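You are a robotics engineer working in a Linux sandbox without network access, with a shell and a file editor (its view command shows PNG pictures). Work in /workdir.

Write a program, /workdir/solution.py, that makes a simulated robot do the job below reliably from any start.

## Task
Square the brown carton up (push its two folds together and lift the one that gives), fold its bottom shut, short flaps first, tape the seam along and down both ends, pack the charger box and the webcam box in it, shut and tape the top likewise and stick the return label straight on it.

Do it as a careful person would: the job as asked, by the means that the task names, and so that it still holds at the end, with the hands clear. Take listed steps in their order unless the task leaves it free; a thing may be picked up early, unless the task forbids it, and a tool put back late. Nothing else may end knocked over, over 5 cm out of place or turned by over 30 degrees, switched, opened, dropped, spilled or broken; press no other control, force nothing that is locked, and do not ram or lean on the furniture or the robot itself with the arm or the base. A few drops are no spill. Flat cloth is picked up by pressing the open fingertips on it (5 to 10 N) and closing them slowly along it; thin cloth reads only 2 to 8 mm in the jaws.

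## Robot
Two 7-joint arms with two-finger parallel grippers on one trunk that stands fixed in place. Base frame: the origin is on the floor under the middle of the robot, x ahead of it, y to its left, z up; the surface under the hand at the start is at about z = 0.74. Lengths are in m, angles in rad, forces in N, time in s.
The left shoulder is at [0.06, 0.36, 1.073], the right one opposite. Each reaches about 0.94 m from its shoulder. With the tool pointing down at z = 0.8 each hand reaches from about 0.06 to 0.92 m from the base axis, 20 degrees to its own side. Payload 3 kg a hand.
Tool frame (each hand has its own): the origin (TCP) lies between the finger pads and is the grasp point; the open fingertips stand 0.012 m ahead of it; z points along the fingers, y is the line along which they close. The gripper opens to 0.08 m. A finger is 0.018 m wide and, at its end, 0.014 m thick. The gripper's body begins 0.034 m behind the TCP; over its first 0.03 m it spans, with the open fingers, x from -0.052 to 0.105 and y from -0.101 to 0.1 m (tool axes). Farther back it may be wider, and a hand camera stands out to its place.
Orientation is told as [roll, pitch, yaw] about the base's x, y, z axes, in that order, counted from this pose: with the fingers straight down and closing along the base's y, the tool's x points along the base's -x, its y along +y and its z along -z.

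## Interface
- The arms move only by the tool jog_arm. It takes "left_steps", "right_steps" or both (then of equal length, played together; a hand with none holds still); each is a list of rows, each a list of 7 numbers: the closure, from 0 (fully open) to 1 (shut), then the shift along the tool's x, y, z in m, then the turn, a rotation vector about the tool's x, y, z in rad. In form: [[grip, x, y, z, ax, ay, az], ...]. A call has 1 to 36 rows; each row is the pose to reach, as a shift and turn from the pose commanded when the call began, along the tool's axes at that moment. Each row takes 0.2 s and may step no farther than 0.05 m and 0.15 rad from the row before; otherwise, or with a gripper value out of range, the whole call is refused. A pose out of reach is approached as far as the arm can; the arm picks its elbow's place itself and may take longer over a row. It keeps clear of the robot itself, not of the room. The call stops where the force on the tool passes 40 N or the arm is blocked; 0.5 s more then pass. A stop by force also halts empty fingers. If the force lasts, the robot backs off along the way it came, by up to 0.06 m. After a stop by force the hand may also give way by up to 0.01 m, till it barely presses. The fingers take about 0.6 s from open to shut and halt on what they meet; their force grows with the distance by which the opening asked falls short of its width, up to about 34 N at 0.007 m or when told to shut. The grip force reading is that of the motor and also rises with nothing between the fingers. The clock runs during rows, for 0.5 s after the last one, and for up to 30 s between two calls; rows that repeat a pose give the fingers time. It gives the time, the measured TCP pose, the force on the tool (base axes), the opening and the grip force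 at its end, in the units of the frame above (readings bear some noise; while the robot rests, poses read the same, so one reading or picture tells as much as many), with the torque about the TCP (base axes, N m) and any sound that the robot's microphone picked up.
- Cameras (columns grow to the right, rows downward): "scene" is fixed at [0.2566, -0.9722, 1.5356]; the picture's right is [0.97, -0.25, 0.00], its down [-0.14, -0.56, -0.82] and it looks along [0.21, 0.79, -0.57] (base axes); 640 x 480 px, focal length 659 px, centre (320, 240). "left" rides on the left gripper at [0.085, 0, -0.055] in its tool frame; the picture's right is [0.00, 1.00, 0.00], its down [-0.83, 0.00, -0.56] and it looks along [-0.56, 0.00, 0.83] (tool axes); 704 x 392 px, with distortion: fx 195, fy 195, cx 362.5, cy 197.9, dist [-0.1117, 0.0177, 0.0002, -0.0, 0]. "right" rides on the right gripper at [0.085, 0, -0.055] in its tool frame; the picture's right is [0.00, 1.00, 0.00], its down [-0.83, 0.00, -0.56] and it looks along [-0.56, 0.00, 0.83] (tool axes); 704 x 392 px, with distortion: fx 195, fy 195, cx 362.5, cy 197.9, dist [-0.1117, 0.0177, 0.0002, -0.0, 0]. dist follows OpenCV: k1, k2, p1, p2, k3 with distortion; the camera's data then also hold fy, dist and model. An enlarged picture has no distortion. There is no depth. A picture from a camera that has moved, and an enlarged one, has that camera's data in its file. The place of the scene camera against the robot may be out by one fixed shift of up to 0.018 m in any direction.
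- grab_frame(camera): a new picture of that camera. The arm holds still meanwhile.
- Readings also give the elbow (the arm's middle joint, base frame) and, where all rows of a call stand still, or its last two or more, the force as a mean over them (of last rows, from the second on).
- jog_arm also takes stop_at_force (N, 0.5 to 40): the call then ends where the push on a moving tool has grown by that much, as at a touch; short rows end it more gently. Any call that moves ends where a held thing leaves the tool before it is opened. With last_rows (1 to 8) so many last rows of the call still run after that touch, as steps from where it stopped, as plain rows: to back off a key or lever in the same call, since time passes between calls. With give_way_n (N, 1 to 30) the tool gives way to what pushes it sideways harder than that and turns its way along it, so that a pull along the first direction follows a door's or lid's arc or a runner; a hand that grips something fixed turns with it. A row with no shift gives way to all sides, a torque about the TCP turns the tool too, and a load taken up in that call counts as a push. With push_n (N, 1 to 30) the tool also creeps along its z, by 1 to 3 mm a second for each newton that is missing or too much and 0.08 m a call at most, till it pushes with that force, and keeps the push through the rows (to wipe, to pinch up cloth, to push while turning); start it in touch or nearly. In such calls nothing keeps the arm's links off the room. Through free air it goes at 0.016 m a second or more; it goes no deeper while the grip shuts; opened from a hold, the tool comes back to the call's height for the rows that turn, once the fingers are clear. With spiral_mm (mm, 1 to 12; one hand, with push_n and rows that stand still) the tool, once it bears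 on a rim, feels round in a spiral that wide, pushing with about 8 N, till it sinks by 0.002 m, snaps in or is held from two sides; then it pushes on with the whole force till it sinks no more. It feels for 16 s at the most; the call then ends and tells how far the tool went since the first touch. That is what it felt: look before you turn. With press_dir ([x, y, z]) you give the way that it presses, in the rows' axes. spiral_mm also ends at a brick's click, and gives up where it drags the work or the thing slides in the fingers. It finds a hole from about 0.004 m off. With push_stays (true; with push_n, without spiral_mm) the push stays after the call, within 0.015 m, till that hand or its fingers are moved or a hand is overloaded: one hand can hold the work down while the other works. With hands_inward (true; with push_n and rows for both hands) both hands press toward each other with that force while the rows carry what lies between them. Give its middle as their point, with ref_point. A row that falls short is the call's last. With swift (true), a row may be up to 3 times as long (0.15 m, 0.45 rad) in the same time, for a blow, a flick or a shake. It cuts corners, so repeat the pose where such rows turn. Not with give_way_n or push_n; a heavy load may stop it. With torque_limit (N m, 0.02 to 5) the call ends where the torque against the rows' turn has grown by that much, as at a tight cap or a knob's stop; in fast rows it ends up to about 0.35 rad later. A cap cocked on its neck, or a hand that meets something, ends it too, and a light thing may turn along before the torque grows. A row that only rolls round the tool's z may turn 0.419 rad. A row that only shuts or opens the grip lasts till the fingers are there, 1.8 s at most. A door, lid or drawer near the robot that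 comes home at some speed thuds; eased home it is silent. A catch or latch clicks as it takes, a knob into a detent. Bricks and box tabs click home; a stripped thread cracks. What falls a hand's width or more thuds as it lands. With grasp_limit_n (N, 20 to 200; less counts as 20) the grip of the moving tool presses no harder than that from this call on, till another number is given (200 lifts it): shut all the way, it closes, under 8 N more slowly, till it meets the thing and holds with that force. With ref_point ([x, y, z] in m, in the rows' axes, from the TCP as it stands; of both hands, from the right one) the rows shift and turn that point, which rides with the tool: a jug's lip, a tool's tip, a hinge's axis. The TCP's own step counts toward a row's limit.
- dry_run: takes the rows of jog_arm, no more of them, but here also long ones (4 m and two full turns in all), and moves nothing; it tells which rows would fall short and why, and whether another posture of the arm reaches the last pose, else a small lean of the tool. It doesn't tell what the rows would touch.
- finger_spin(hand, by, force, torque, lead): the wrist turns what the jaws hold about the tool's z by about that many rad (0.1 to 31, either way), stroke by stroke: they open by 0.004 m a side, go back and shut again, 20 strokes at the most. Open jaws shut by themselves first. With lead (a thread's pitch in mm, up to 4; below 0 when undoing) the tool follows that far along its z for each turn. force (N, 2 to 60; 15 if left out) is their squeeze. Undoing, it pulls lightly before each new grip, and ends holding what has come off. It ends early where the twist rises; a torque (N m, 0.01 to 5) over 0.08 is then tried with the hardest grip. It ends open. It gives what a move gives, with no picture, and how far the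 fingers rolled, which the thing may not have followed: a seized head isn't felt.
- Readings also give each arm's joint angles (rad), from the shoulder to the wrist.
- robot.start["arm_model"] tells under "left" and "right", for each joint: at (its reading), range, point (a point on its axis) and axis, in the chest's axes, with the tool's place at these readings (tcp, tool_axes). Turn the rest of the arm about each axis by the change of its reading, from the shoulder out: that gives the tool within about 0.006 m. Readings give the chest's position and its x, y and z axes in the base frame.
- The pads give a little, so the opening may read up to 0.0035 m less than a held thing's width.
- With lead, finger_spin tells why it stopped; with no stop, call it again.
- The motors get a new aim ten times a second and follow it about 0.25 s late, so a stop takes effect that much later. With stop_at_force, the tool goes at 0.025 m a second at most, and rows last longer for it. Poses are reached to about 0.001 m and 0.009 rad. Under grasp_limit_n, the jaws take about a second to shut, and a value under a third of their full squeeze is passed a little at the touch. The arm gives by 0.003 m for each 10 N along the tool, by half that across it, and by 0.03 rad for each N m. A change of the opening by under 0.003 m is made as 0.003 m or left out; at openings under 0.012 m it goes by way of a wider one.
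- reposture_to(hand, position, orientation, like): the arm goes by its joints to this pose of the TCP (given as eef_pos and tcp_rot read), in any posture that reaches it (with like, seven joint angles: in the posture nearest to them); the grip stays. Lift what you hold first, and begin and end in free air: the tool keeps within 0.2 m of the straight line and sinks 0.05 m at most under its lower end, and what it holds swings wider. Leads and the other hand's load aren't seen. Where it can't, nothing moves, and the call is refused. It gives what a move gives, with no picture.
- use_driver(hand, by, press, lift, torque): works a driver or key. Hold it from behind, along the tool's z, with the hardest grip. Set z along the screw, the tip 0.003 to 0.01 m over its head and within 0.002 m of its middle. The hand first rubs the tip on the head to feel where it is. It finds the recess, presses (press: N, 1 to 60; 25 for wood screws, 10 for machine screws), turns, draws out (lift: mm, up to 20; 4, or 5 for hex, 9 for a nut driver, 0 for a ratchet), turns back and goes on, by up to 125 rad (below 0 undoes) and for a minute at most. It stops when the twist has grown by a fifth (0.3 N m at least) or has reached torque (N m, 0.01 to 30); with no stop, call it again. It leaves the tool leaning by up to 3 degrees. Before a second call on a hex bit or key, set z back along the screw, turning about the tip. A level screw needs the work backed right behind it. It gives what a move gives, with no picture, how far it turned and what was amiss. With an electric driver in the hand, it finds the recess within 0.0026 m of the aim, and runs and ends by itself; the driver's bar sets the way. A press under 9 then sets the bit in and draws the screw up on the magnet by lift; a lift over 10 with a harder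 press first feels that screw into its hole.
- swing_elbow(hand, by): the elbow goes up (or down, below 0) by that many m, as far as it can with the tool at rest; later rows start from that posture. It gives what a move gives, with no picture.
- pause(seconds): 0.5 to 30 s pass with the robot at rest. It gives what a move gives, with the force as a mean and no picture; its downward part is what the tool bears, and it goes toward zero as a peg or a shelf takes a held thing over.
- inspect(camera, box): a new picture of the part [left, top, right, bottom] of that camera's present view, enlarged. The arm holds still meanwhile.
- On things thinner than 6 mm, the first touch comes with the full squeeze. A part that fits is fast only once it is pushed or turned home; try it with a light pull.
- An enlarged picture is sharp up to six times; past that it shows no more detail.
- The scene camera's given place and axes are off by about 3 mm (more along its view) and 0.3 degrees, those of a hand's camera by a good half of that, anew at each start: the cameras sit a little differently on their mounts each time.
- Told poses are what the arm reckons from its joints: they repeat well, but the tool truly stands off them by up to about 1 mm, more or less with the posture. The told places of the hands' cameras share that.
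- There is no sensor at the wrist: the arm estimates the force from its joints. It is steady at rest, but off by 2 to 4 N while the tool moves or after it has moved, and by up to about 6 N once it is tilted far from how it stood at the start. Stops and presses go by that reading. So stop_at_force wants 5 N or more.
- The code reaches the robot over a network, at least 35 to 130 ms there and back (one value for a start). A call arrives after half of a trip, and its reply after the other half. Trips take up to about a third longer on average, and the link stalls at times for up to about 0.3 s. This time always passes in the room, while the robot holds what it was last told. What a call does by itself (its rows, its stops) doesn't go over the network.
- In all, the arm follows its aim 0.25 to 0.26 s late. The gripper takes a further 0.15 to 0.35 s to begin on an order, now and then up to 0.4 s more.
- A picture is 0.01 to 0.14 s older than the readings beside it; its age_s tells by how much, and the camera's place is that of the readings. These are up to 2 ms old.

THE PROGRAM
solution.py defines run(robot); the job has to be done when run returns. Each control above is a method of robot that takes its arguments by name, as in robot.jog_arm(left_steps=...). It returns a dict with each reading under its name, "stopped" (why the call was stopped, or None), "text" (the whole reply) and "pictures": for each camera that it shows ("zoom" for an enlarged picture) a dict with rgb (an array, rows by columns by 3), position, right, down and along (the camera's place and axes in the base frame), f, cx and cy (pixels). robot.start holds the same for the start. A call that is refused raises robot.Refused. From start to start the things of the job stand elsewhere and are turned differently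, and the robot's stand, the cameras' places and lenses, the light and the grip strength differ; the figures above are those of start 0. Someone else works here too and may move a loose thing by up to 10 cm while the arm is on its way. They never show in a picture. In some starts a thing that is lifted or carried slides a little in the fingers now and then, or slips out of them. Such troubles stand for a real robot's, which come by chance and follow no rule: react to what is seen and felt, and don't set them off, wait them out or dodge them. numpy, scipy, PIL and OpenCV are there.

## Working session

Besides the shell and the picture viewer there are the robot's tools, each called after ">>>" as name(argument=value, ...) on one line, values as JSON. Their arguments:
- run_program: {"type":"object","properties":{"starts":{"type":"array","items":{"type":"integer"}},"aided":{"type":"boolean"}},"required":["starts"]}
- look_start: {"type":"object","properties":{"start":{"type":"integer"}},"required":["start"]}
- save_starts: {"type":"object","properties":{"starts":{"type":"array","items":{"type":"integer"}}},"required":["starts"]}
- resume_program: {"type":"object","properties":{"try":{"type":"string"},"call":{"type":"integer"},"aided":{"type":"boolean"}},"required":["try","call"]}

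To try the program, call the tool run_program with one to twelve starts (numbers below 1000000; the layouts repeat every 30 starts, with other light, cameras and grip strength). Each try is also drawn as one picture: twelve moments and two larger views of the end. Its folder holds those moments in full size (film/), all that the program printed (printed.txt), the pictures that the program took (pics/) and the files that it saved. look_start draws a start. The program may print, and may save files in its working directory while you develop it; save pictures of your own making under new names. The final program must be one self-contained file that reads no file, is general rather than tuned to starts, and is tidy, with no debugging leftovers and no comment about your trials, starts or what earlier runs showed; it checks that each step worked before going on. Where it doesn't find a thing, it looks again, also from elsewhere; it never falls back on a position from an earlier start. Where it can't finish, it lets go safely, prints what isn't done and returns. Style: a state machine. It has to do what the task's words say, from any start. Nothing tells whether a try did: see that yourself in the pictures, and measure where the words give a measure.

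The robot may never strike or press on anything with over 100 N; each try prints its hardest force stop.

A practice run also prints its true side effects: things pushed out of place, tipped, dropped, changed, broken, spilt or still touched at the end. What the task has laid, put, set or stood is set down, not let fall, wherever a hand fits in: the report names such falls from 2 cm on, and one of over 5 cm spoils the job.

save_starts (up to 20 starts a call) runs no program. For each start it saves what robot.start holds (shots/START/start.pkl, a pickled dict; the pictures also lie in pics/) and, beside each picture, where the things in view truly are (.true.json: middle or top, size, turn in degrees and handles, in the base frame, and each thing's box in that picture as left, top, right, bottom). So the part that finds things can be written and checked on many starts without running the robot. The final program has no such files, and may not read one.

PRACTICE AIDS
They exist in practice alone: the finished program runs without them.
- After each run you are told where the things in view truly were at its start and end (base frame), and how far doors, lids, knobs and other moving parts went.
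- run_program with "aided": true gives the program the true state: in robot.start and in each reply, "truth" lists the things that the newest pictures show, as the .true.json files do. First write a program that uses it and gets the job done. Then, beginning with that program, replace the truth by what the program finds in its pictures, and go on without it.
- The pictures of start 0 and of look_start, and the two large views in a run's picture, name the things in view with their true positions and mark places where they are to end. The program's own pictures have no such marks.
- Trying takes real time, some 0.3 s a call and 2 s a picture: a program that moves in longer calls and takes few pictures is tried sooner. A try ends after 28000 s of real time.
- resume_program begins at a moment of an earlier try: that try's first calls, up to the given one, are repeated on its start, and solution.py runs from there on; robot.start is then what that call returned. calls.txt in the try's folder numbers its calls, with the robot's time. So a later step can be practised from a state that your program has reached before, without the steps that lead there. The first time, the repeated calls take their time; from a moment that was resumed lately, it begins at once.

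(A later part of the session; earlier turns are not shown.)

```bash
cd /workdir; sed -n 1,420p src/h_job.py
```

```text
# ---------------------------------------------------------------- the job

GUN_LEEWAY = 0.035
LYING_SHIFT = -0.028
TRIES = 4
STEPS = ('square the carton', 'fold the bottom', 'tape the bottom', *(f'pack the {name}' for name in PARCELS),
         'fold the top', 'tape the top', 'put the tape gun back', 'stick the label')

# Something for the arms to do, by any one of its options, with the carton at a (place, size)
Demand = namedtuple('Demand', 'options closure carton touched gun weight', defaults=[('carton',), False, 1.0])


class Job:
    """The state machine. Each state returns the next one, or raises Trouble.

    After trouble the hands are got clear, and the job goes on in the state that was named as the fallback.
    """

    def __init__(self, robot):
        self.rig = Rig(robot)
        self.planner = Planner(robot.start)
        self.world = World()
        self.done = set()
        self.fallback = None
        self.load = None
        self.upright = False
        self.gun_home = None
        self.gun_grip = GUN_GRIP
        self.label_side = None
        self.packing = None
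        self.work_place = None

    def run(self, state):
        setbacks = Counter()
        while state:
            self.fallback, name = state, (state.__name__, len(self.to_do))
            try:
                state = state()
            except Trouble as trouble:
                print(f'{state.__name__}: {trouble}')
                setbacks[name] += 1
                self.get_clear()
                state = self.fallback if setbacks[name] < TRIES else None
        self.leave()
        print('Not done: ' + ', '.join(self.to_do) if self.to_do else 'Done.')

    @property
    def to_do(self):
        return [step for step in STEPS if step not in self.done]

    @property
    def side(self):
        return 'top' if self.upright else 'bottom'

    @property
    def crease(self):
        return UPRIGHT if self.upright else BOTTOM_UP

    @property
    def top(self):
        return LID if self.upright else BOTTOM

    @property
    def parcel(self):
        """The box that is to be packed next."""
        return next((name for name in PARCELS if f'pack the {name}' in self.to_do), None)

    # ------------------------------------------------------------ letting go

    def holds(self, name):
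        hand, low, high = ('right', 0.015, 0.028) if name == 'tape gun' else ('left', 0.028, 0.062)
        return self.load == name and low < self.rig.width(hand) < high

    def get_clear(self):
        """Sets the carton down if it is carried, and lifts the hands off whatever they touch."""
        rig = self.rig
        if self.load == 'carton':
            rig.move(raised(rig.aim, -0.12), stride=0.005, stop_at_force=8)
            apart = 0.02 * unit(rig.aim['left'].p - rig.aim['right'].p)
            rig.move([dict(rig.aim)] * 3, closure=0.4)
            rig.move({hand: rig.aim[hand].shifted(side * apart) for hand, side in HANDS.items()}, stride=0.005)
        if self.load != 'label' and not self.holds(self.load):
            self.load = None
        for hand, loads in (('left', ('label', *PARCELS)), ('right', ('tape gun',))):
            if self.load not in loads and rig.closure[hand] > 0.6:
                rig.move([{hand: rig.aim[hand]}] * 3, closure=0.3)
        rig.move({hand: pose.shifted(np.clip(TABLE_Z + 0.5 - pose.p[2], 0, 0.14) * Z)
                  for hand, pose in rig.aim.items()}, stride=0.015)

    def leave(self):
        """Puts down what is still held, and takes the hands away."""
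        try:
            if self.holds('tape gun'):
                self.put_gun_back()
            elif self.parcel and self.holds(self.parcel):
                self.put_box_back()
            self.shape_hands(0)
            self.travel(self.planner.parked)
        except Trouble as trouble:
            print(f'leave: {trouble}')
            self.get_clear()

    # ------------------------------------------------------------ looking

    def look(self, hands=HANDS, at_gun=False):
        """Takes new views, in which the arms and the held gun count for nothing. The gun blinds the right camera."""
        postures, tools = self.rig.postures, {hand: hand_balls(self.rig.width(hand)) for hand in HANDS}
        if self.load == 'tape gun' and not at_gun:
            hands = ['left']
            tools['right'] = np.vstack([tools['right'], gun_balls(self.gun_grip)])
        balls = [self.planner.arms[hand].balls(postures[hand], tools[hand]) for hand in HANDS]
        arms = [np.concatenate(part) for part in zip(*balls)]
        self.world.views = {hand: View(self.rig.picture(hand), arms) for hand in hands}

    def look_from(self, *lookouts):
        self.shape_hands(0, gun=self.load == 'tape gun')
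        self.approach({index: [lookout] for index, lookout in enumerate(lookouts)}, self.scene(), 0.3)
        self.look()

    def find(self, name, *forms):
        """Finds a thing in the newest views, or else from other places."""
        for index in range(len(LOOKOUTS) + 1):
            if index:
                self.look_from(*LOOKOUTS[index - 1:], *LOOKOUTS[:index - 1])
            if self.world.spy(name, *forms):
                return self.world.places[name]
        raise Trouble(f'the {name} was not found')

    def look_round(self, *forms):
        """Looks at the whole table anew. Tells which of the forms (expected place, shape) the carton has."""
        self.look_from(*LOOKOUTS)
        self.find('carton', *forms)
        for name in list(self.world.places):
            if name not in ('table', 'leaflet', 'carton'):
                self.world.spy(name)
        return next(index for index, (_, shape) in enumerate(forms) if shape is self.world.shapes['carton'])

    # ------------------------------------------------------------ getting there

    def shape_hands(self, closure, gun=False):
        """Tells the planner how wide the hands will be, and whether the gun is held."""
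        self.planner.tool_balls = dict.fromkeys(HANDS, hand_balls(0.08 * (1 - closure)))
        if gun:
            self.planner.tool_balls['right'] = np.vstack([hand_balls(0.02), gun_balls(self.gun_grip)])

    def scene(self, *touched, carton=None):
        """The obstacles; what a hand holds is none."""
        blocks = {key: block for key, block in self.world.blocks(carton).items()
                  if key[0] != self.load or key[0] == 'label'}
        return Scene({key: block for key, block in blocks.items() if key[0] not in touched},
                     {key: block for key, block in blocks.items() if key[0] in touched})

    def best(self, options, scene, enough=0.75, least=0.0):
        """The option (a list of steps) with the best plan, as its key and that plan."""
        best = (None, Plan(-3.0, None, 'no way'))
        for key, steps in options.items():
            plan = self.planner.rate(steps, scene, self.planner.parked, least)
            if plan.merit > best[1].merit:
                best, least = (key, plan), max(least, plan.merit)
            if plan.merit > enough:
                break
        return best

    def travel(self, goals):
        """Takes the arms by their joints to the goal postures. A held gun may droop, so it is carried higher."""
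        scene = self.scene()
        if self.load == 'tape gun':
            scene.avoided['table', 1] = Block.on(spot(0, 0, 0), (0.2, -1, 0), (1.2, 1, 0.07))
        for _ in range(3):
            merit, legs = self.planner.route(goals, scene, self.rig.postures)
            if merit < 0:
                raise Trouble('there is no clear way for the arms')
            arrived = all(self.swing(hand, posture) for hand, passing in legs for posture in passing)
            if arrived and all(np.abs(self.rig.postures[hand] - goal).max() < 0.15 for hand, goal in goals.items()):
                return
        if not arrived:
            raise Trouble('the arms did not get there')

    def swing(self, hand, goal):
        """Moves an arm straight by its joints, or else only its hand along that way. Tells whether the hand arrived."""
        arm, start = self.planner.arms[hand], self.rig.postures[hand]
        way = np.linspace(start, goal, 1 + 4 * math.ceil(np.abs(goal - start).max() / 0.7))
        for index in range(4, len(way), 4):
            if not self.rig.repose(hand, arm.pose(way[index]), way[index]):
                return not self.rig.move([{hand: arm.pose(posture)} for posture in way[index - 3:]])
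        return True

    def approach(self, options, scene, enough=0.75):
        """Brings the hands to the first step of the best option, and gives its key."""
        key, plan = self.best(options, scene, enough)
        if plan.merit < 0:
            raise Trouble(f'the arms have no room ({plan.why})')
        self.travel(plan.postures)
        self.rig.go(options[key][0])
        return key

    def hover(self, name, options, closure, touched=()):
        """Comes over a thing for the best of options(place), until it is seen to lie there still.

        Gives its place and the key of the option.
        """
        for _ in range(4):
            place = self.world.places[name]
            self.shape_hands(closure, gun=self.load == 'tape gun')
            key = self.approach(options(place), self.scene(name, *touched))
            hands = list(options(place)[key][0])
            self.rig.grip(closure, *hands)
            self.look(hands)
            aims = dict(self.rig.aim)
            found = self.find(name)
            far, angle = found.gap_to(place)
            if far < 0.015 and angle < 0.1 and all(aims[hand] is self.rig.aim[hand] for hand in HANDS):
                return found, key
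        raise Trouble(f'the {name} does not stay where it was seen')

    def squeeze(self, step, gap, inward, force, stride):
        """Closes the hands in on the carton, from a gap, till they press with that force. Gives the gap then."""
        def pressure():
            return (self.rig.force('left') - self.rig.force('right')) @ inward / 2
        free = pressure()
        self.rig.go(step(gap), stride=0.004)
        while pressure() - free < force:
            gap -= stride
            if gap < -0.02:
                raise Trouble('the carton is not between the hands')
            self.rig.go(step(gap))
        return gap

    # ------------------------------------------------------------ choosing places

    def places_by(self, candidates, half, least_room, demands, enough, name='carton'):
        """The first of the candidate places that is good enough, else the best; gives its merit too.

        demands(place) yields what the arms have to do there.
        """
        best = (-1.0, None)
        for place in candidates:
            others, inset = self.world.room(place, half, name)
            merit = 20 * (inset - least_room[1]) + 0.3
            if others < least_room[0] or inset < least_room[1] or merit <= best[0]:
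                continue
            for demand in demands(place):
                merit = min(merit, self.merit(demand, best[0]))
                if merit <= max(best[0], 0):
                    break
            best = max(best, (merit, place), key=lambda option: option[0])
            if best[0] >= enough:
                break
        return best

    def merit(self, demand, least=0.0):
        self.shape_hands(demand.closure, demand.gun)
        scene = self.scene(*demand.touched, carton=demand.carton)
        _, plan = self.best(demand.options, scene, 0.6 / demand.weight, max(least, 0) / demand.weight)
        return demand.weight * plan.merit

    def open_places(self):
        """Places well out on the table, where the hands can roll the carton between them."""
        table = self.world.places['table']
        places = [table @ straight(x, y, yaw) for x in (-0.15, -0.11, -0.07, -0.04)
                  for y in (-0.08, -0.04, 0, 0.04, 0.08) for yaw in {0, round(-table.yaw / 2)}]
        return sorted(places, key=lambda place: np.linalg.norm(place.p[:2] - (0.47, -0.13)) + abs(place.yaw) / 500)

    def turning(self, turnovers, *moves):
        """The demand to turn the carton over from start to end, for any one of the moves (start, end)."""
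        clear = [(start, end) for start, end in moves
                 if min(self.world.room(start.toward(end, share), (SIDE, END))[0] for share in (0.3, 0.6, 1)) > 0.005]
        return Demand({(way, index): way.outline(*move) for index, move in enumerate(clear) for way in turnovers}, 0.55,
                      (moves[0][0], (SIDE, END, turnovers[0].tops[0])))

    def landing(self, turnovers, start, wanted=None):
        """Where to set the carton down after turning it: at the wanted place if possible. Gives merit and place."""
        return self.places_by([wanted] * bool(wanted) + self.open_places()[:14] + [start], (SIDE, END), (0.01, -0.005),
                              lambda end: [self.turning(turnovers, (start, end))], 0.5)

    def squaring_place(self):
        """The nearest place where the hands fit beside the flat carton, and its merit."""
        shifts = itertools.product(np.arange(-0.075, 0.11, 0.025), np.arange(-0.06, 0.07, 0.01), range(-24, 25, 8))

        def demands(place):
            lying = place @ straight(0, LYING_SHIFT)
            yield Demand({0: along(place, squaring())}, 0.6, (place, FLAT), ('carton', 'table'))
            yield self.turning(STANDING_UP, *((lying, end) for end in [lying, *self.open_places()[:3]]))
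        return self.places_by(self.world.slides('carton', FLAT, shifts), FLAT, (0.002, -0.04), demands, 0.4)

    def taping_demand(self, place):
        return Demand({0: along(place, taping(self.top, self.gun_grip))}, 0.35,
                      (place, (SIDE, END, self.crease + 0.055)), ('carton', 'tape gun'), gun=True)

    def can_tape(self):
        return self.merit(self.taping_demand(self.world.places['carton'])) > 0.03

    def working_place(self):
        """A place where the flaps can be folded and taped, and its merit."""
        world, crease = self.world, self.crease
        places = [world.places['table'] @ straight(x, y, yaw) for x in (-0.19, -0.173, -0.155, -0.13)
                  for y in np.arange(-0.15, 0.12, 0.035) for yaw in (10, 0, -8, -16, -24, -32, -40)]
        places.sort(key=lambda place: np.linalg.norm(place.p[:2] - (0.39, -0.16)) + abs(place.yaw + 20) / 250)

        def demands(place):
            carton = place, (SIDE, END, crease + 0.055)
            yield self.taping_demand(place)
            yield Demand({0: along(world.places['tape gun'], taking_gun())}, 0.3, carton, ('tape gun', 'table'),
                         weight=1.5)
            yield Demand(short_options(place, crease), 0, carton)
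            yield Demand(long_options(place, crease, self.upright), 1, carton)
            if self.upright:
                yield Demand(spreading_options(place), 1, carton)
                yield Demand(labelling_options(place, 1), 1, carton)
            else:
                yield self.turning(shifting(BOTTOM), (place, place))
        return self.places_by(places, (SIDE, END), (0.03, -0.02), demands, 0.5)

    def taking_place(self):
        """The nearest place where the hand fits round the next box, and its merit."""
        name, start = self.parcel, self.world.places[self.parcel]
        half = vec(*PARCELS[name].size) / 2
        shifts = itertools.product(np.arange(-0.1, 0.11, 0.025), np.arange(-0.1, 0.11, 0.025), (-40, -20, 0, 20, 40))

        def demands(place):
            yield Demand(self.roomy_packing_options(place), 0.08, None, (name, 'table', 'carton'))
            if start.gap_to(place) > (1e-6, 1e-6):
                yield Demand(self.drawing_options(start, place), 0.7, None, (name,), weight=2.0)
        least_room = np.minimum(self.world.room(start, half, name), 0.001) - 0.001
        return self.places_by(self.world.slides(name, half, shifts), half, least_room, demands, 0.3, name)

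    def choose_work_place(self):
        merit, self.work_place = self.working_place()
        if merit <= 0:
            raise Trouble('there is no place to work on the carton')

    # ------------------------------------------------------------ states: erecting the carton

    def survey(self):
        self.look_from(*LOOKOUTS)
        self.world.places.clear()
        for name in self.world.shapes:
            self.find(name)
        return self.make_room

    def make_room(self):
        """Slides the flat carton aside if the hands would not fit beside it."""
        rig, start = self.rig, self.world.places['carton']
        merit, place = self.squaring_place()
        if not self.gun_home and (merit < 0.35 or self.working_place()[0] < 0.35):
            return self.move_gun_aside
        if merit <= 0:
            self.fallback = self.survey
            raise Trouble('there is no room beside the carton')
        far, angle = place.gap_to(start)
        if far > 0.001 or angle > 0.01:
            start, _ = self.hover('carton', lambda at: {0: [placed(at, on_flat(0.18)), placed(at, on_flat(0.01)),
                                                            placed(place, on_flat(0.01))]}, 0.6, ['table'])
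            rig.go(placed(start, on_flat(0.03)))
            rig.go(placed(start, on_flat(0.005)), stride=0.005)
            rig.go([placed(start.toward(place, share), on_flat(0.005)) for share in (0.25, 0.5, 0.75, 1)], stride=0.008)
            rig.go(placed(place, on_flat(0.1)), stride=0.02)
            self.world.places['carton'] = place
        return self.square

    def move_gun_aside(self):
        start = self.world.places['tape gun'] if self.holds('tape gun') else self.grasp_gun()
        end = self.beside_home(GUN_LEEWAY)
        self.rig.go([placed(at, {'right': GUN_GRIP.shifted(0.004 * Z)}) for at in (start, end)], stride=0.006)
        self.release_gun(end)
        return self.make_room

    def square(self):
        """Pushes the two folds together, lifts the one that gives, and holds the walls past square till they stay."""
        rig = self.rig
        self.fallback = self.make_room
        place, _ = self.hover('carton', lambda at: {0: along(at, squaring())}, 0.6, ['table'])
        self.fallback = self.check_square
        rig.go(placed(place, raised(on_folds(0, gap=0.007), 0.022)))
        rig.go(placed(place, on_folds(0, gap=0.007)), stride=0.005, stop_at_force=15)
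        gap = self.squeeze(lambda gap: placed(place, on_folds(0, gap=gap)), -0.002, place.R[:, 1], 23, 0.001)
        rig.go(along(place, opening((4, 6, 9, 12, 16, *range(20, 131, 5)), gap)), stride=0.007)
        rig.wait(20)
        rig.go(along(place, letting_down(gap)), stride=0.007)
        left, right = (place.inverse() @ rig.aim[hand] for hand in HANDS)
        rig.go(placed(place, {'left': left.shifted(0.01 * Y)}), stride=0.002)
        rig.go(along(place, [{'left': left.shifted(vec(0, 0.03, 0.06)), 'right': right.shifted(vec(0, -0.01, 0.01))},
                             {'left': left.shifted(vec(0, 0.07, 0.23)), 'right': right.shifted(vec(0, -0.04, 0.1))}]))
        self.world.expect_carton(place @ straight(0, LYING_SHIFT), lying(90))
        return self.check_square

    def check_square(self):
        world, place = self.world, self.world.places['carton']
        self.look_round((place, lying(90)), (place @ straight(0, WIDTH / 2), lying(20)))
        angle = world.extras['carton'][0]
        if angle < 70:
            self.fallback = self.flatten
            raise Trouble(f'the walls stand at {angle:.0f} degrees')
        self.done.add('square the carton')
        return self.stand_up

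    def flatten(self):
        """Presses the half-open carton flat again, for a new attempt."""
        rig, angle = self.rig, self.world.extras['carton'][0]
        self.fallback = self.check_square
        place, _ = self.hover('carton', lambda at: {0: along(at, flattening(angle))}, 0.6, ['table'])
        _, near, *down, away = along(place, flattening(angle))
        rig.go(near)
        rig.move(down, stride=0.005, stop_at_force=15)
        rig.wait(15)
        rig.go(away)
        self.world.expect_carton(place @ straight(0, -WIDTH / 2), FLAT_CARTON)
        return self.make_room

    def turn(self, turnovers, merit, end):
        """Clamps the carton by its end walls, turns it and sets it down at the end place."""
        rig = self.rig
        if merit <= 0:
            raise Trouble('there is no room to turn the carton')
        start, way = self.hover('carton', lambda at: {way: way.outline(at, end) for way in turnovers}, 0.55)
        rig.go(placed(start, way.taking(0.02)), stride=0.02, stop_at_force=15)
        self.load = 'carton'
        gap = self.squeeze(lambda gap: placed(start, way.taking(gap)), 0.0, start.R[:, 1], 11, 0.0015)
```

```bash
cd /workdir; sed -n 420,820p src/h_job.py
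```

```text
        gap = self.squeeze(lambda gap: placed(start, way.taking(gap)), 0.0, start.R[:, 1], 11, 0.0015)
        rig.go(way.way(start, end, gap), stride=0.015, turn=0.09)
        rig.go(placed(end, way.leaving(gap)), stride=0.003)
        rig.go(placed(end, way.leaving(0.02)), stride=0.005)
        self.load = None
        self.world.places['carton'] = end
        rig.go(way.outline(start, end)[-1])
        return end

    def stand_up(self):
        """Stands the tube on its top flaps."""
        self.fallback = self.check_standing
        self.choose_work_place()
        end = self.turn(STANDING_UP, *self.landing(STANDING_UP, self.world.places['carton'], self.work_place))
        self.world.expect_carton(end, standing(False, UNFOLDED, UNFOLDED))
        return self.check_standing

    def check_standing(self):
        place = self.world.places['carton']
        if self.look_round((place, standing(False, UNFOLDED, UNFOLDED)), (place, lying(90))):
            self.fallback = self.stand_up
            raise Trouble('the carton still lies on its side')
        return self.carry

    def turn_over(self):
        """Turns the carton onto its taped bottom."""
        self.fallback = self.check_upright
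        self.upright = True
        self.choose_work_place()
        start = self.world.places['carton']
        landing = self.landing(TURNING_OVER, start, self.work_place)
        if landing[0] < 0.35:
            def demands(place):
                yield self.turning(TURNING_OVER, (place, place))
                yield self.turning(shifting(BOTTOM), (start, place))
            stage = self.places_by(self.open_places(), (SIDE, END), (0.03, 0.0), demands, 0.5)
            if stage[0] > landing[0] + 0.1:
                landing = self.landing(TURNING_OVER, self.turn(shifting(BOTTOM), *stage), self.work_place)
        self.world.expect_carton(self.turn(TURNING_OVER, *landing), standing(True, UNFOLDED, UNFOLDED))
        return self.check_upright

    def check_upright(self):
        place = self.world.places['carton']
        self.look_round((place, standing(True, UNFOLDED, UNFOLDED)))
        place = self.world.places['carton']
        if self.world.share('tape', place @ plate(-0.015, 0.015, -0.09, 0.09, BOTTOM)) > 0.4:
            self.upright, self.fallback = False, self.turn_over
            self.world.expect_carton(place, standing(False, TAPED, TAPED))
            raise Trouble('the taped bottom is still on top')
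        return self.carry

    def carry(self):
        """Takes the carton by its short flaps to the work place."""
        rig, end = self.rig, self.work_place
        far, angle = end.gap_to(self.world.places['carton'])
        if far > 0.01 or angle > 0.05:
            start, _ = self.hover('carton', lambda at: {0: carrying(self.crease, at, end)}, 0.4)
            steps = carrying(self.crease, start, end)
            rig.go(steps[1], stride=0.02)
            rig.grip(1, *HANDS)
            if min(rig.width(hand) for hand in HANDS) < 0.0012:
                raise Trouble('a short flap is not between the fingers')
            rig.go(steps[2:-1], stride=0.015, turn=0.06)
            rig.grip(0.4, *HANDS)
            rig.go(steps[-1])
            self.world.places['carton'] = end
        return self.spread if self.upright else self.fold_short

    # ------------------------------------------------------------ states: flaps

    def flap_angles(self, place, long, short):
        """Looks at the upper flaps: gives the angles of the two long ones."""
        self.world.expect_carton(place, standing(self.upright, long, short))
        self.look()
        self.find('carton')
        return self.world.extras['carton'][:2]

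    def spread(self):
        rig = self.rig
        place, near = self.hover('carton', spreading_options, 1)
        steps = along(place, spreading(near))
        rig.go(steps[1], stride=0.02)
        rig.go(steps[2:-3], stride=0.008)
        rig.wait(6)
        rig.go(steps[-3:], stride=0.015)
        if max(self.flap_angles(place, SPREAD, UNFOLDED)) > -25:
            raise Trouble('a long flap does not stay spread')
        return self.free_box

    def fold_short(self):
        rig, crease = self.rig, self.crease
        place, lean = self.hover('carton', lambda at: short_options(at, crease), 0)
        steps = short_options(place, crease)[lean]
        rig.go(steps[1], stride=0.02)
        rig.go(steps[2:-3], stride=0.008)
        rig.wait(15)
        rig.go(steps[-3], stride=0.008)
        rig.go(steps[-2:])
        self.world.expect_carton(place, standing(self.upright, SPREAD if self.upright else UNFOLDED, LEVEL))
        return self.fold_long

    def fold_long(self):
        rig, crease = self.rig, self.crease
        place, near = self.hover('carton', lambda at: long_options(at, crease, self.upright), 1)
        steps = long_options(place, crease, self.upright)[near]
        rig.go(steps[1], stride=0.02)
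        if rig.move(steps[2:-5], stride=0.008, stop_at_force=20):
            self.fallback = self.fold_short
            raise Trouble('the short flaps are in the way of the long ones')
        rig.go(steps[-5:-3], stride=0.008)
        rig.wait(10)
        rig.go(steps[-3:], stride=0.015)
        if min(self.flap_angles(place, SPRUNG, LEVEL)) < 38:
            raise Trouble('a long flap has sprung back too far')
        self.done.add(f'fold the {self.side}')
        return self.take_gun

    # ------------------------------------------------------------ states: tape

    def grasp_gun(self):
        rig = self.rig
        place, _ = self.hover('tape gun', lambda at: {0: along(at, taking_gun())}, 0.3, ['table'])
        _, near, grip = along(place, taking_gun())
        rig.go(near)
        rig.go(grip, stride=0.008, stop_at_force=12)
        rig.grip(1, 'right')
        self.load, self.gun_grip = 'tape gun', GUN_GRIP
        if not self.holds('tape gun'):
            raise Trouble('the tape gun was not gripped')
        self.gun_home = self.gun_home or place
        return place

    def lift_gun(self, place):
        """Lifts the gun, and lays it down again if its handle is seen to slide down between the fingers."""
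        def seating():
            self.look(['right'], at_gun=True)
            return self.world.share('red', self.rig.pose('right') @ GUN_GRIP.inverse() @ HANDLE_TOP)
        over, near, _ = along(place, taking_gun())
        gripped = seating()
        for step in (near, over):
            self.rig.go(step, stride=0.015)
            if seating() < gripped / 3:
                self.rig.move(near, stride=0.005, stop_at_force=10)
                self.release_gun(place)
                raise Trouble('the tape gun slid in the fingers')

    def release_gun(self, place):
        over, near, grip = along(place, taking_gun(self.gun_grip))
        self.rig.move(grip, stride=0.005, stop_at_force=10)
        self.rig.grip(0.3, 'right')
        self.load, self.gun_grip, self.world.places['tape gun'] = None, GUN_GRIP, place
        self.rig.go([near, over])

    def beside_home(self, by):
        """The gun's own place, moved that far toward the table's right edge if there is room."""
        table = self.world.places['table']
        return self.gun_home.shifted(-np.clip((table.inverse() @ self.gun_home.p)[1] + 0.355, 0, by) * table.R[:, 1])

    def take_gun(self):
        taped = f'tape the {self.side}' in self.done
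        if not self.holds('tape gun'):
            if not taped and not self.can_tape():
                return self.bring_back
            self.lift_gun(self.grasp_gun())
        return self.put_gun_back if taped else self.check_grip

    def bring_back(self):
        """Moves the carton, its flaps folded, from where it has strayed to a place where it can be taped."""
        ways = shifting(self.top)
        self.choose_work_place()
        self.turn(ways, self.merit(self.turning(ways, (self.world.places['carton'], self.work_place))), self.work_place)
        self.look_round((self.work_place, self.world.shapes['carton']))
        if not self.can_tape():
            raise Trouble('the carton has not reached the work place')
        return self.take_gun

    def check_grip(self):
        """Measures how the gun sits in the fingers and, with the same camera, where the seam is."""
        self.fallback = self.take_gun
        options = showing_options(self.world.places['carton'], self.top)
        self.shape_hands(0, gun=True)
        _, over_carton = options[self.approach(options, self.scene())]
        self.rig.grip(0, 'left')
        self.look(['left'], at_gun=True)
        self.world.classify()
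        slip, share = locate_held_gun(self.world.views['left'], self.rig.pose('right') @ GUN_GRIP.inverse())
        if share < 0.35:
            self.fallback = self.put_gun_back
            raise Trouble('the tape gun does not sit in the fingers as it should')
        self.gun_grip = slip.inverse() @ GUN_GRIP
        self.rig.go(over_carton)
        self.look()
        self.find('carton')
        if not self.can_tape():
            self.fallback = self.put_gun_back
            raise Trouble('the carton cannot be taped where it stands')
        return self.tape

    def tape(self):
        rig, top, place = self.rig, self.top, self.world.places['carton']
        self.fallback = self.take_gun
        self.shape_hands(0.35, gun=True)
        self.approach({0: along(place, taping(top, self.gun_grip))}, self.scene('carton'))
        rig.grip(0.35, 'left')
        self.look()
        far, angle = self.find('carton').gap_to(place)
        if far > 0.02 or angle > 0.08:
            raise Trouble('the carton has been moved')
        stroke = TapeStroke(rig, place, top, self.gun_grip)
        stroke.run()
        self.world.expect_carton(stroke.place, standing(self.upright, TAPED, TAPED))
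        self.done.add(f'tape the {self.side}')
        return self.put_gun_back

    def put_gun_back(self):
        self.fallback = self.take_gun
        self.shape_hands(0.35, gun=True)
        leeways = (0, GUN_LEEWAY / 2, GUN_LEEWAY) if self.upright else (GUN_LEEWAY, 0)
        options = {by: along(self.beside_home(by), taking_gun(self.gun_grip)) for by in leeways}
        leeway = self.approach(options, self.scene('table', 'tape gun'), 0.25)
        self.rig.go(options[leeway][1])
        self.release_gun(self.beside_home(leeway))
        self.look(['right'])
        far, angle = self.find('tape gun').gap_to(self.gun_home)
        if far > 0.047 or angle > 0.35:
            raise Trouble('the tape gun does not lie in its place')
        if f'tape the {self.side}' not in self.done:
            return self.take_gun
        if self.upright:
            self.done.add('put the tape gun back')
        return self.check_tape

    def check_tape(self):
        self.hover('carton', lambda at: {turn: [placed(at, over_ends(self.top, turn))] for turn in (0, 20, -20)}, 0)
        if not self.world.taped(self.top):
            self.done -= {f'tape the {self.side}', 'put the tape gun back'}
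            self.fallback = self.take_gun
            raise Trouble('the tape does not cover the seam and both ends')
        return self.take_label if self.upright else self.turn_over

    # ------------------------------------------------------------ states: packing

    def packing_options(self, place):
        box, carton = PARCELS[self.parcel], self.world.places['carton']
        return {(turn, facing): box.packing(place, turn, carton, facing) for facing in (-1, 1) for turn in (0, 180)}

    def roomy_packing_options(self, place):
        """Those in which the hand keeps off the carton as it takes the box."""
        carton, balls = self.world.blocks()['carton', 0], hand_balls(0.08)
        return {key: steps for key, steps in self.packing_options(place).items()
                if carton.clearance(steps[1]['left'] @ balls[:, :3], balls[:, 3]) > 0.012}

    def drawing_options(self, start, end):
        return {turn: PARCELS[self.parcel].drawing(start, end, turn) for turn in range(0, 360, 45)}

    def free_box(self):
        """Draws the next box away from its neighbours if the hand would not fit round it."""
        rig, name = self.rig, self.parcel
        merit, end = self.taking_place()
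        if merit <= 0:
            self.fallback = self.check_box
            raise Trouble(f'there is no room round the {name}')
        if self.world.places[name].gap_to(end) > (1e-6, 1e-6):
            start, turn = self.hover(name, lambda at: self.drawing_options(at, end), 0.7)
            _, near, *drawn, away = self.drawing_options(start, end)[turn]
            rig.go(near)
            rig.go(drawn, stride=0.005, turn=0.04)
            rig.go(away, stride=0.02)
            self.world.places[name] = end
        return self.take_box

    def take_box(self):
        rig, name = self.rig, self.parcel
        self.fallback = self.check_box
        place, self.packing = self.hover(name, self.roomy_packing_options, 0.08, ['table', 'carton'])
        _, take, lifted, over, leave = self.packing_options(place)[self.packing]
        rig.go(raised(take, 0.04))
        rig.go(take, stride=0.008, stop_at_force=12)
        rig.grip(1, 'left')
        self.load = name
        if not self.holds(name):
            raise Trouble(f'the {name} was not gripped')
        rig.go(raised(take, 0.03), stride=0.01)
        rig.go(lifted)
        return self.stow_box

    def stow_box(self):
        rig, name = self.rig, self.parcel
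        self.fallback = self.check_box
        *_, over, leave = self.packing_options(self.world.places[name])[self.packing]
        rig.go(over)
        rig.go(raised(leave, 0.03), stride=0.015)
        rig.move(leave, stride=0.004, stop_at_force=12)
        rig.grip(0.1, 'left')
        self.load = None
        rig.go(over, stride=0.02)
        return self.check_box

    def check_box(self):
        """Sees where the box has ended up: in the hand still, in the carton, or on the table."""
        world, name = self.world, self.parcel
        if self.holds(name):
            return self.stow_box
        self.look_round((world.places['carton'], world.shapes['carton']))
        if world.share(PARCELS[name].shaded, world.places['carton'] @ plate(-0.06, 0.06, -0.095, 0.095, 0.1)) < 0.05:
            self.fallback = self.free_box
            raise Trouble(f'the {name} is not in the carton')
        del world.places[name]
        self.done.add(f'pack the {name}')
        return self.free_box if self.parcel else self.fold_short

    def put_box_back(self):
        _, take, lifted, _, _ = self.packing_options(self.world.places[self.parcel])[self.packing]
        self.rig.go(lifted)
        self.rig.move(take, stride=0.005, stop_at_force=7)
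        self.rig.grip(0.08, 'left')
        self.load = None
        self.rig.go(lifted)

    # ------------------------------------------------------------ states: label

    def take_label(self):
        rig = self.rig
        place, self.label_side = self.hover('label', peeling_options, 0.62, ['table'])
        steps = along(place, peeling(self.label_side))
        rig.go(steps[1], stride=0.02)
        rig.go(steps[2], stride=0.01)
        rig.go([raised(steps[2], 0.004)] * 4, closure=1)
        self.load = 'label'
        rig.move(steps[3:], stride=0.006)
        self.look(['left'])
        if self.world.share('white', place @ LABEL_FACE) > 0.3:
            self.load = None
            raise Trouble('the label is still on the feeder')
        self.world.shapes['label'] = FEEDER
        return self.stick_label

    def stick_label(self):
        rig, side = self.rig, self.label_side
        place, across = self.hover('carton', lambda at: labelling_options(at, side), 1)
        *lay, press, slide_off, away = along(place, labelling(across, side))
        rig.go(lay[1], stride=0.015)
        rig.go(lay[2:], stride=0.005)
        rig.move(press, stride=0.005, stop_at_force=15)
        rig.grip(0.85, 'left')
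        self.load = None
        rig.go(slide_off, stride=0.004)
        rig.go(away, stride=0.015)
        self.fallback = self.check_label
        for closure in (1, 0.5):
            rig.go([placed(place, {'right': dabbing(across, -0.048, 0.02, 5)})] * 4, closure=closure)
            for where in np.linspace(-0.048, 0.048, 6):
                rig.move(along(place, smoothing(across, where)), stride=0.004, turn=0.05)
        rig.go(raised({'right': rig.aim['right']}, 0.1))
        return self.check_label

    def check_label(self):
        self.look_from(*LOOKOUTS)
        self.find('carton')
        turn = self.world.label_on_lid()
        if turn is None:
            self.fallback = self.stick_label
            raise Trouble('the label is not on the lid')
        if abs(turn) > 8:
            self.fallback = None
            raise Trouble(f'the label is stuck on {turn:.0f} degrees askew')
        self.done.add('stick the label')
        return None


def along(place, steps):
    return [placed(place, step) for step in steps]


def short_options(place, crease):
    return {lean: along(place, short_fold(crease, lean)) for lean in (0, 15)}


def long_options(place, crease, spread):
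    return {near: along(place, long_fold(crease, spread, near)) for near in HANDS}


def showing_options(place, top):
    return {way: along(place, showing_gun(top, *way)) for way in ((-0.12, 60), (-0.08, 45), (-0.12, 30), (-0.02, 30))}


def spreading_options(place):
    return {near: along(place, spreading(near)) for near in HANDS}


def peeling_options(place):
    return {side: along(place, peeling(side)) for side in (1, -1)}


def labelling_options(place, side):
    return {across: along(place, labelling(across, side)) for across in (0.031, -0.031)}


def run(robot):
    job = Job(robot)
    job.run(job.survey)
```

```bash
cd /workdir; cat src/g_stroke.py src/g_eyes.py; cat dev/hook.py
```

```text
# ---------------------------------------------------------------- one strip of tape

class TapeStroke:
    """Rolls the gun up one end wall, along the seam and down the other, led by the force and the sound of the tape.

    The tape rips off the roll wherever the roller presses it on, and snaps where the blade cuts it. The roller's
    points are told as (along the carton, over its top, lean of the handle).
    """

    def __init__(self, rig, place, top, grip):
        self.rig, self.place, self.top, self.grip = rig, place, top, grip
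        self.first_hold, self.aside, self.last_hold = (place @ pose for pose in holding(top))
        self.point = vec(0.15, 0.1, 0)
        self.free = np.zeros(3)
        self.height = None

    def run(self):
        try:
            self.up_the_first_end()
            self.along_the_seam()
            self.down_the_second_end()
            self.cut()
        finally:
            self.lift_off()

    def roll(self, *way, stride=0.005, turn=0.05):
        """Takes the roller through the points. Gives the force on it and the sounds."""
        self.rig.sounds.clear()
        self.point = vec(*way[-1])
        self.rig.go([{'right': self.place @ rolling(along, self.top + up, lean) @ self.grip}
                     for along, up, lean in way], stride=stride, turn=turn)
        return self.rig.force('right') @ self.place.R - self.free, list(self.rig.sounds)

    def press(self, point, inward, reach, force):
        """Rolls to a point, and edges on from there till the tape takes or the roller presses with that force.

        Tells whether the tape took.
        """
        for depth in np.arange(0, reach + 0.0005, 0.001):
            push, sounds = self.roll(*[vec(*point) + depth * vec(*inward[1:], 0)] * 2)
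            if 'snap' in sounds:
                raise Trouble('the tape has torn')
            if 'rip' in sounds or -push @ inward > force:
                break
        return 'rip' in sounds

    def hold(self, pose):
        """Presses both long flaps down with the left hand."""
        self.rig.go([{'left': pose.shifted(0.08 * Z)}, {'left': pose.shifted(0.05 * Z)}])
        self.rig.go({'left': pose.shifted(-0.0035 * Z)}, stride=0.006)

    def up_the_first_end(self):
        self.hold(self.first_hold)
        self.free, _ = self.roll((0.145, 0, 3), *[(0.138, -TAIL, 3)] * 3, stride=0.02)
        if not self.press((0.129, -TAIL, 3), -Y, 0.022, 12):
            raise Trouble('the tape does not take on the end wall')
        wall = self.point[0]
        for up in (-0.026, -0.011):
            self.press((self.point[0] - 0.0005, up, 3), -Y, 0.003, 9)
        self.roll(*((self.point[0], up, 3) for up in (0, 0.008, 0.021)), stride=0.004)
        self.roll((0.1, 0.021, -10))
        self.place = self.place @ straight(0, wall - 0.119)

    def along_the_seam(self):
        self.press((0.1, 0.018, -10), -Z, 0.016, 5.5)
        height, misses = self.point[1], 0
        for along in np.arange(0.082, -0.09, -0.0185):
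            if 0.03 < along < 0.05:
                self.rig.go([{'left': self.first_hold.shifted(0.04 * Z)}, {'left': self.aside}])
            lean = np.interp(along, (-0.085, 0.063), (38, -10))
            misses += not self.press((along, height - give(lean), lean), -Z, 0.002, 7)
            height = self.point[1] + give(lean) + 0.001 * ((self.rig.force('right') - self.free)[2] > 10)
            if misses > 3:
                raise Trouble('the tape does not take on the seam')
        self.hold(self.last_hold)
        self.roll((-0.108, height - give(48), 48))
        self.height = height - 0.011

    def down_the_second_end(self):
        level = self.height
        clear = (-0.134, level - 0.01, FAR_LEAN)
        self.roll((-0.117, level + 0.0075, 50), (-0.124, level + 0.003, 50), (-0.134, level - 0.01, 50))
        self.free += self.roll(clear, clear, clear, turn=0.08)[0]
        self.press((-0.13, *clear[1:]), Y, 0.018, 8)
        for depth in (0.025, TAIL - 0.001):
            self.press((self.point[0] + 0.0005, level - depth, FAR_LEAN), Y, 0.003, 9)

    def cut(self):
        """Raises the handle till the blade meets the tape."""
        wall, up, _ = self.point
        self.roll((wall - 0.002, up, FAR_LEAN), (wall - 0.002, up, 50), turn=0.08)
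        for step in range(8):
            if 'snap' in self.roll((wall - 0.002 + 0.0008 * step, up, 48 - 2 * step))[1]:
                return
        raise Trouble('the tape was not cut')

    def lift_off(self):
        """Takes the roller off the carton while the left hand still holds it, and then that hand."""
        along, up, lean = self.point
        if abs(along) > END:
            along = math.copysign(0.16, along)
            self.roll((along, up, lean))
        self.roll((along, 0.1, lean), stride=0.02)
        self.rig.go({'left': self.rig.aim['left'].shifted(0.1 * Z)})


def give(lean):
    """How much lower the roller has to be told to press as hard as at the start: the wrist gives with the lever."""
    return np.interp(lean, (-10, 10, 25, 50), (0, -0.0004, 0.0004, 0.003))


# ---------------------------------------------------------------- what is known of the table

LOOKOUTS = [both(lambda side: Pose(vec(x, y + 0.23 * side, z), DOWN))
            for x, y, z in ((0.415, -0.15, 1.2), (0.47, -0.08, 1.17), (0.38, -0.22, 1.24))]


def straight(x, y, yaw=0.0):
    return Pose(vec(x, y, 0), rot(Z, yaw))


class World:
    """Where the things are, and what they look like at present."""

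    def __init__(self):
        self.shapes = {'table': TABLE, 'leaflet': LEAFLET, 'carton': FLAT_CARTON, 'tape gun': GUN, 'label': LABEL,
                       **{name: parcel(box.kind, *box.size) for name, box in PARCELS.items()}}
        self.places = {}
        self.extras = {}
        self.greys = {}
        self.views = {}

    @property
    def area(self):
        return Block.on(self.places['table'], (-0.3, -0.43, 0), (0.3, 0.43, 0))

    def outline(self, name):
        parts = self.shapes[name].parts(*self.extras[name]) if name in self.extras else self.shapes[name].usual_parts
        return self.places[name] @ np.vstack([faces for _, faces in parts])

    def classify(self, ignored=()):
        """Tells the colours of the newest views. Those of the ignored things do not count as anything else's."""
        for hand, view in self.views.items():
            if 'table' in self.places:
                view.on_table = view.silhouette(self.places['table'] @ TABLE_TOP) > 0
            else:
                self.greys[hand] = view.housing_colour()
            for name in ignored:
                if name in self.places:
                    view.on_table &= cv2.dilate(view.silhouette(self.outline(name)), np.ones((5, 5))) == 0
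            self.greys[hand] = view.classify(self.greys[hand])

    def sight(self, name, shape, expected):
        """The best fit of a thing's shape in the newest views. A poorer match will do where it was expected."""
        if name == 'table':
            self.classify()
            return locate(self.views.values(), shape, Block.on(spot(0, 0, 0), (0.1, -0.9, 0), (1.2, 0.7, 0)))
        self.classify(LOOKALIKES[name])
        if name == 'leaflet':
            expected = self.places['table'] @ straight(0.11, 0)
        sight = locate(self.views.values(), shape, self.area, expected)
        if expected and sight.place and sight.place.gap_to(expected)[0] < 0.012:
            return sight._replace(match=sight.match + 0.15)
        return sight

    def spy(self, name, *forms):
        """Looks for a thing, which may have any of the forms (expected place, shape). Tells whether it was found."""
        best, shape = Sight(None, None, 0.0), None
        for expected, form in forms or [(self.places.get(name), self.shapes[name])]:
            sight = self.sight(name, form, expected)
            if sight.match > best.match:
                best, shape = sight, form
            if best.match > 0.9:
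                break
        if best.match < LEAST_MATCH.get(name, 0.55) + 0.15 * (len(forms) > 1):
            return False
        self.places[name], self.shapes[name], self.extras[name] = best.place, shape, best.extras
        return True

    def share(self, kind, faces):
        """The largest share of the faces that a view shows in those colours."""
        self.classify()
        return max((view.maps[kind][view.silhouette(faces) > 0] > 0).sum() / max(view.silhouette(faces).sum(), 100)
                   for view in self.views.values())

    def taped(self, top):
        """Whether each camera sees tape, warmer in colour than the card, on its half of the seam and its end wall."""
        way = [(y, top) for y in np.arange(0, 0.105, 0.02)] + [(END, top - down) for down in (0.01, 0.02, 0.03)]
        contrasts = []
        for hand, view in self.views.items():
            points = vec(*([(x, HANDS[hand] * y, z) for x in (-0.006, 0.006, -0.05, 0.05)] for y, z in way))
            warmth = view.sample('warmth', self.places['carton'] @ points)
            contrasts.append(warmth[:, :2].min(1) - warmth[:, 2:].mean(1))
        return np.min(contrasts) > 0.35

    def label_on_lid(self):
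        """How many degrees the label is turned against the carton; None if it is not on the lid."""
        carton = self.places['carton']
        self.classify()
        sight = locate(self.views.values(), STUCK_LABEL, Block.on(carton, (-SIDE, -END, 0), (SIDE, END, 0)))
        if sight.match > 0.4 and sight.place.gap_to(carton)[0] < SIDE:
            return wrap(sight.place.yaw - carton.yaw, 180)
        return None

    def expect_carton(self, place, shape):
        self.places['carton'], self.shapes['carton'] = place, shape
        self.extras.pop('carton', None)

    def blocks(self, carton=None):
        """The things as obstacles, by name; the carton may be thought of as having another (place, size)."""
        if 'table' not in self.places:
            return {('table', 0): Block.on(spot(0, 0, 0), (0.2, -1, -0.1), (1.2, 1, 0.1))}
        place, size = carton or (self.places.get('carton'), self.shapes['carton'].size)
        places, half = {**self.places, 'carton': place}, vec(*size)
        extents = {'table': [((-0.275, -0.4, -0.1), (0.275, 0.4, 0))],
                   'carton': [(half * (-1, -1, 0), half)],
                   'tape gun': [((-0.06, -0.012, 0), (0.07, 0.012, 0.047)), ((0.18, -0.05, 0), (0.248, 0.01, 0.056))],
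                   'label': [((-0.03, -0.06, 0), (0.085, 0.06, 0.076)), ((-0.057, -0.038, 0.07), (0, 0.038, 0.076))],
                   **{name: [(vec(*box.size) * (-0.5, -0.5, 0), vec(*box.size) * (0.5, 0.5, 1))]
                      for name, box in PARCELS.items()}}
        blocks = {(name, index): Block.on(places[name], low, high, 0.01)
                  for name, parts in extents.items() if places.get(name) for index, (low, high) in enumerate(parts)}
        if 'tape gun' in places:
            for turn in (0, 60, 120):
                blocks['tape gun', turn + 2] = Block.on(places['tape gun'] @ straight(*ROLL, turn),
                                                        (-0.053, -0.022, 0), (0.053, 0.022, 0.058), 0.01)
        if 'leaflet' in places:
            board = Pose(LEAFLET_TOP / 2, axes(LEAFLET_TOP, X))
            blocks['leaflet', 0] = Block(places['leaflet'] @ board, vec(0.003, 0.21, 0.152), 0.03)
        blocks['wall', 0] = Block.on(places['table'], (0.28, -2, -1), (1, 2, 2))
        return blocks

    def room(self, place, half, name='carton'):
        """How far a thing of that half size would be, at a place, from the other things and the table's edges."""
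        rim = place @ np.vstack([plate(-half[0], half[0], -half[1], half[1], z)[0] for z in (0.02, 0.002)])
        others = [block.clearance(rim, 0) for key, block in self.blocks().items() if key[0] not in ('table', name)]
        inset = (vec(0.275, 0.4) - np.abs(self.places['table'].inverse() @ rim)[:, :2]).min()
        return min(others), inset

    def slides(self, name, half, shifts):
        """The places, nearest first, to which a thing can slide by the shifts (x, y, yaw) without meeting another."""
        start = self.places[name]
        least = min(0.002, self.room(start, half, name)[0] - 0.001)
        for shift in sorted(shifts, key=lambda shift: math.hypot(shift[0], shift[1], shift[2] / 400)):
            place = start @ straight(*shift)
            if all(self.room(start.toward(place, share), half, name)[0] >= least for share in (0.25, 0.5, 0.75)):
                yield place


LOOKALIKES = {'leaflet': (), 'carton': ('leaflet',), 'tape gun': ('leaflet', 'carton'), 'label': ('leaflet',),
              'charger box': ('leaflet', 'label'), 'webcam box': ('leaflet',)}
LEAST_MATCH = {'table': 0.35, 'leaflet': 0.4, 'tape gun': 0.5}


# ================= dev hook
import pickle, time, traceback, base64
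np.set_printoptions(precision=3, suppress=True, linewidth=200)
LOG = open('log.txt', 'w')
def log(*a): print(*a, file=LOG, flush=True)
N = [RESUME['call'] if RESUME else 0]
def short_truth(rep):
    T = {t['name'].replace('brown carton ', '').replace('brown carton', 'front'): t for t in rep.get('truth') or []}
    return T
def carton_truth(T):
    f = T.get('front'); b = T.get('back wall')
    ang = ' '.join(f"{''.join(w[0] for w in k.split())}={t['now']:.0f}" for k, t in sorted(T.items()) if 'now' in t)
    mid = (np.array(f['centre']) + b['centre']) / 2 if f and b else None
    return f"mid {mid} front {f and (f['centre'], f['yaw'], f['tilt'])} {ang}"
_call = Rig.call
def call(self, control, **a):
    rep = _call(self, control, **a); RIG[0] = self
    N[0] += 1
    if control in ('jog_arm', 'pause', 'reposture_to'):
        R = self.readings
        log(f"  [{N[0]}] {control[:3]} {'L' * ('left_steps' in a)}{'R' * ('right_steps' in a)}{a.get('hand', '')} FL{R['left_wrist_force']} FR{R['right_wrist_force']} w {R['left_width']} {R['right_width']}",
            rep.get('heard') or '', rep['stopped'] or '', *[k for k in rep if 'leant' in k or 'short' in k])
        if rep['stopped'] and 'stop_at_force' not in a or any('leant' in k for k in rep): print(N[0], 'STOP', str(rep['stopped'])[:70], *[k for k in rep if 'leant' in k])
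    return rep
Rig.call = call
_look = Job.look
def look(self, hands=HANDS, **k):
    if TRUTH: self.rig.picture('scene')
    n0 = N[0]; _look(self, hands, **k); w = self.world; hands = list(w.views)
    pickle.dump(dict(calls={h: n0 + 1 + i for i, h in enumerate(hands)}, q=self.rig.postures, widths={h: self.rig.width(h) for h in HANDS}, places={k: tuple(v) for k, v in w.places.items()},
                     greys=w.greys, state=CUR[0], upright=self.upright, carton=w.shapes['carton'].extras, truth=self.rig.readings.get('truth')), open(f'look_{n0 + 1:03d}.pkl', 'wb'))
    if TRUTH: log(f'  [{n0 + 1}] truth', carton_truth(short_truth(self.rig.readings)))
Job.look = look
_locate = locate
def locate(views, shape, area, expected=None):
    s = _locate(views, shape, area, expected); LAST[0] = s
    return s
LAST = [None]; CUR = [None]
_sight = World.sight
def sight(self, name, shape, expected):
    s = _sight(self, name, shape, expected); old = self.places.get(name)
    if s.place is not None:
        d = old and old.inverse() @ s.place
        log(f'  [{N[0]}] spy {name} m={s.match:.2f} {s.place.p[:2]} {s.place.yaw:.1f} ex={np.round(s.extras)}', f'moved {np.round(d.p[:2] * 1e3)} {d.yaw:.1f}' if old else '')
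        ims = []
        for v in self.views.values():
            im = np.clip(v.rgb[:, :, ::-1], 0, 255).astype(np.uint8).copy()
            if name != 'table':
                for k, f in shape.parts(*s.extras):
                    cv2.drawContours(im, cv2.findContours(v.silhouette(s.place @ f), cv2.RETR_LIST, cv2.CHAIN_APPROX_NONE)[0], -1, (0, 255, 0), 1)
            ims.append(im)
        if CUR[0] != 'survey' or s.match < 0.6: cv2.imwrite(f'spy_{N[0]:03d}_{name[:3]}.jpg', np.hstack(ims))
        if d and np.linalg.norm(d.p) > 0.02 and s.match > 0.55: CUR[0] in ('check_box', 'check_square') or print(N[0], CUR[0], name, 'moved', np.round(d.p[:2] * 1e3), round(s.match, 2))
    else: log(f'  [{N[0]}] spy {name} nothing')
    if s.match < LEAST_MATCH.get(name, 0.55) and CUR[0] != 'check_box': print(N[0], 'not seen', name, round(float(s.match), 2))
    return s
World.sight = sight
_grasp = Job.grasp_gun
def grasp_gun(self):
    r = _grasp(self); log('  grip force', self.rig.readings['right_grip_force'], self.rig.width('right')); return r
Job.grasp_gun = grasp_gun
_lhg = locate_held_gun
def locate_held_gun(view, gripped):
    s, m = _lhg(view, gripped); g = [t for t in RIG[0].readings.get('truth') or [] if 'gun' in t['name']]
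    f = lambda v: np.round(v * 1e3)
    log(f'  [{N[0]}] held gun m={m:.2f} roller', f(s @ ROLLER - ROLLER), 'c', f(s @ vec(.092, .018, .029)), 'h', f(s @ vec(0, 0, .029)),
        *(['true c', f(gripped.inverse() @ vec(*g[0]['centre'])), 'h', f(gripped.inverse() @ vec(*g[0]['handles'][0]))] if g else []))
    im = np.clip(view.rgb[:, :, ::-1], 0, 255).astype(np.uint8).copy()
    for k, fa in HELD_GUN: cv2.drawContours(im, cv2.findContours(view.silhouette(gripped @ s @ fa), cv2.RETR_LIST, cv2.CHAIN_APPROX_NONE)[0], -1, (0, 255, 0), 1)
    cv2.imwrite(f'spy_{N[0]:03d}_gun.jpg', im)
    return s, m
RIG = [None]
def _logged(n):
    f = getattr(World, n)
    def g(self, *a):
        r = f(self, *a); log(f'  [{N[0]}] CHECK {n}', a[0] if a and isinstance(a[0], str) else '', r); return r
    setattr(World, n, g)
for _n in ('share', 'taped', 'label_on_lid'): _logged(_n)
_gc = Job.get_clear
def get_clear(self):
    log(f'[{N[0]}] TROUBLE', traceback.format_exc().splitlines()[-1]); print('@', N[0], end=' '); return _gc(self)
Job.get_clear = get_clear
_roll = TapeStroke.roll
def roll(self, *way, **k):
    r = _roll(self, *way, **k); log('@', *(f'{v * 1000:.1f}' for v in way[-1][:2]), round(way[-1][2]), np.round(r[0][1:], 1), *r[1], *[f'w{self.rig.width("right") * 1e3:.1f}'] * (self.rig.width('right') > 0.02205)); return r
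TapeStroke.roll = roll
_repose = Rig.repose
def repose(self, hand, pose, like):
    ok = _repose(self, hand, pose, like)
    if not ok: log('  REFUSED', hand, pose.p, like)
    return ok
Rig.repose = repose
_approach = Job.approach
def approach(self, options, scene, *a):
    key, plan = self.best(options, scene, *a); log(f'  plan {str(key)[:90]} {plan.merit:.2f} {plan.why}')
    return _approach(self, options, scene, *a)
Job.approach = approach
_route = Planner.route
def route(self, *a):
    r = _route(self, *a); log(f'  route {r[0]:.2f}', [h for h, _ in r[1]]); return r
Planner.route = route
_pb = Job.places_by
def places_by(self, c, half, *a):
    t = time.time(); r = _pb(self, c, half, *a)
    if time.time() - t > 0.0 and sys._getframe(2).f_code.co_name != 'merits': log(f'  place[{sys._getframe(1).f_code.co_name}] {r[0]:.2f}', r[1] and (r[1].p[:2], round(r[1].yaw)), f'{time.time() - t:.1f}s')
    return r
import sys
Job.places_by = places_by
def wrap_state(name):
    f = getattr(Job, name)
    def g(self):
        CUR[0] = name; log(f'[{N[0]}] == {name} t={self.rig.readings["clock"]}')
        w = self.world; views, w.views = w.views, {}
        mem = dict(call=N[0], state=name, job={k: v for k, v in vars(self).items() if k not in ('rig', 'planner', 'world', 'fallback')}, closure=self.rig.closure, aim=self.rig.aim,
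                   world={k: v for k, v in vars(w).items() if k != 'shapes'}, carton=NAMES[id(w.shapes['carton'])][1])
        pickle.dump(plain(mem), open(f'st_{N[0]:03d}_{name}.pkl', 'wb')); w.views = views
        if name == UNTIL and (not RESUME or N[0] > RESUME['call']): return None
        return f(self)
    g.__name__ = name; g.__doc__ = f.__doc__; setattr(Job, name, g)
def plain(v):
    if isinstance(v, Pose): return ('POSE', v.p, v.R)
    if isinstance(v, dict): return {k: plain(x) for k, x in v.items()}
    return v
def unplain(v):
    if isinstance(v, tuple) and v and isinstance(v[0], str) and v[0] == 'POSE': return Pose(v[1], v[2])
    if isinstance(v, dict): return {k: unplain(x) for k, x in v.items()}
    return v
NAMES = {id(FLAT_CARTON): (0, 'FLAT_CARTON')}
def _named(f):
    def g(*a):
        s = f(*a); NAMES[id(s)] = (s, f'{f.__name__}{a!r}'.replace('np.float64', '')); return s
    return g
standing, lying = _named(standing), _named(lying)
for _n in STATES:
    if hasattr(Job, _n): wrap_state(_n)
def run(robot):
    t0 = time.time()
    if RESUME: robot.start['arm_model'] = ARM_MODEL
    job = Job(robot); state = job.survey
    if RESUME:
        m = unplain(RESUME)
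        if 'to_do' in m['job']: m['job']['done'] = set(STEPS) - set(m['job'].pop('to_do'))
        vars(job).update(m['job']); vars(job.world).update(m['world']); job.rig.closure = m['closure']; job.rig.aim = m['aim'] or job.rig.aim
        job.world.shapes['carton'] = eval(m['carton']); state = getattr(job, m['state'])
    try:
        (globals()['experiment'](job) if 'experiment' in globals() else job.run(state))
    except Exception as e:
        log(traceback.format_exc()); print(N[0], CUR[0], 'EXC', repr(e)[:200])
    print('end', N[0], CUR[0], f'{time.time() - t0:.0f}s')
```

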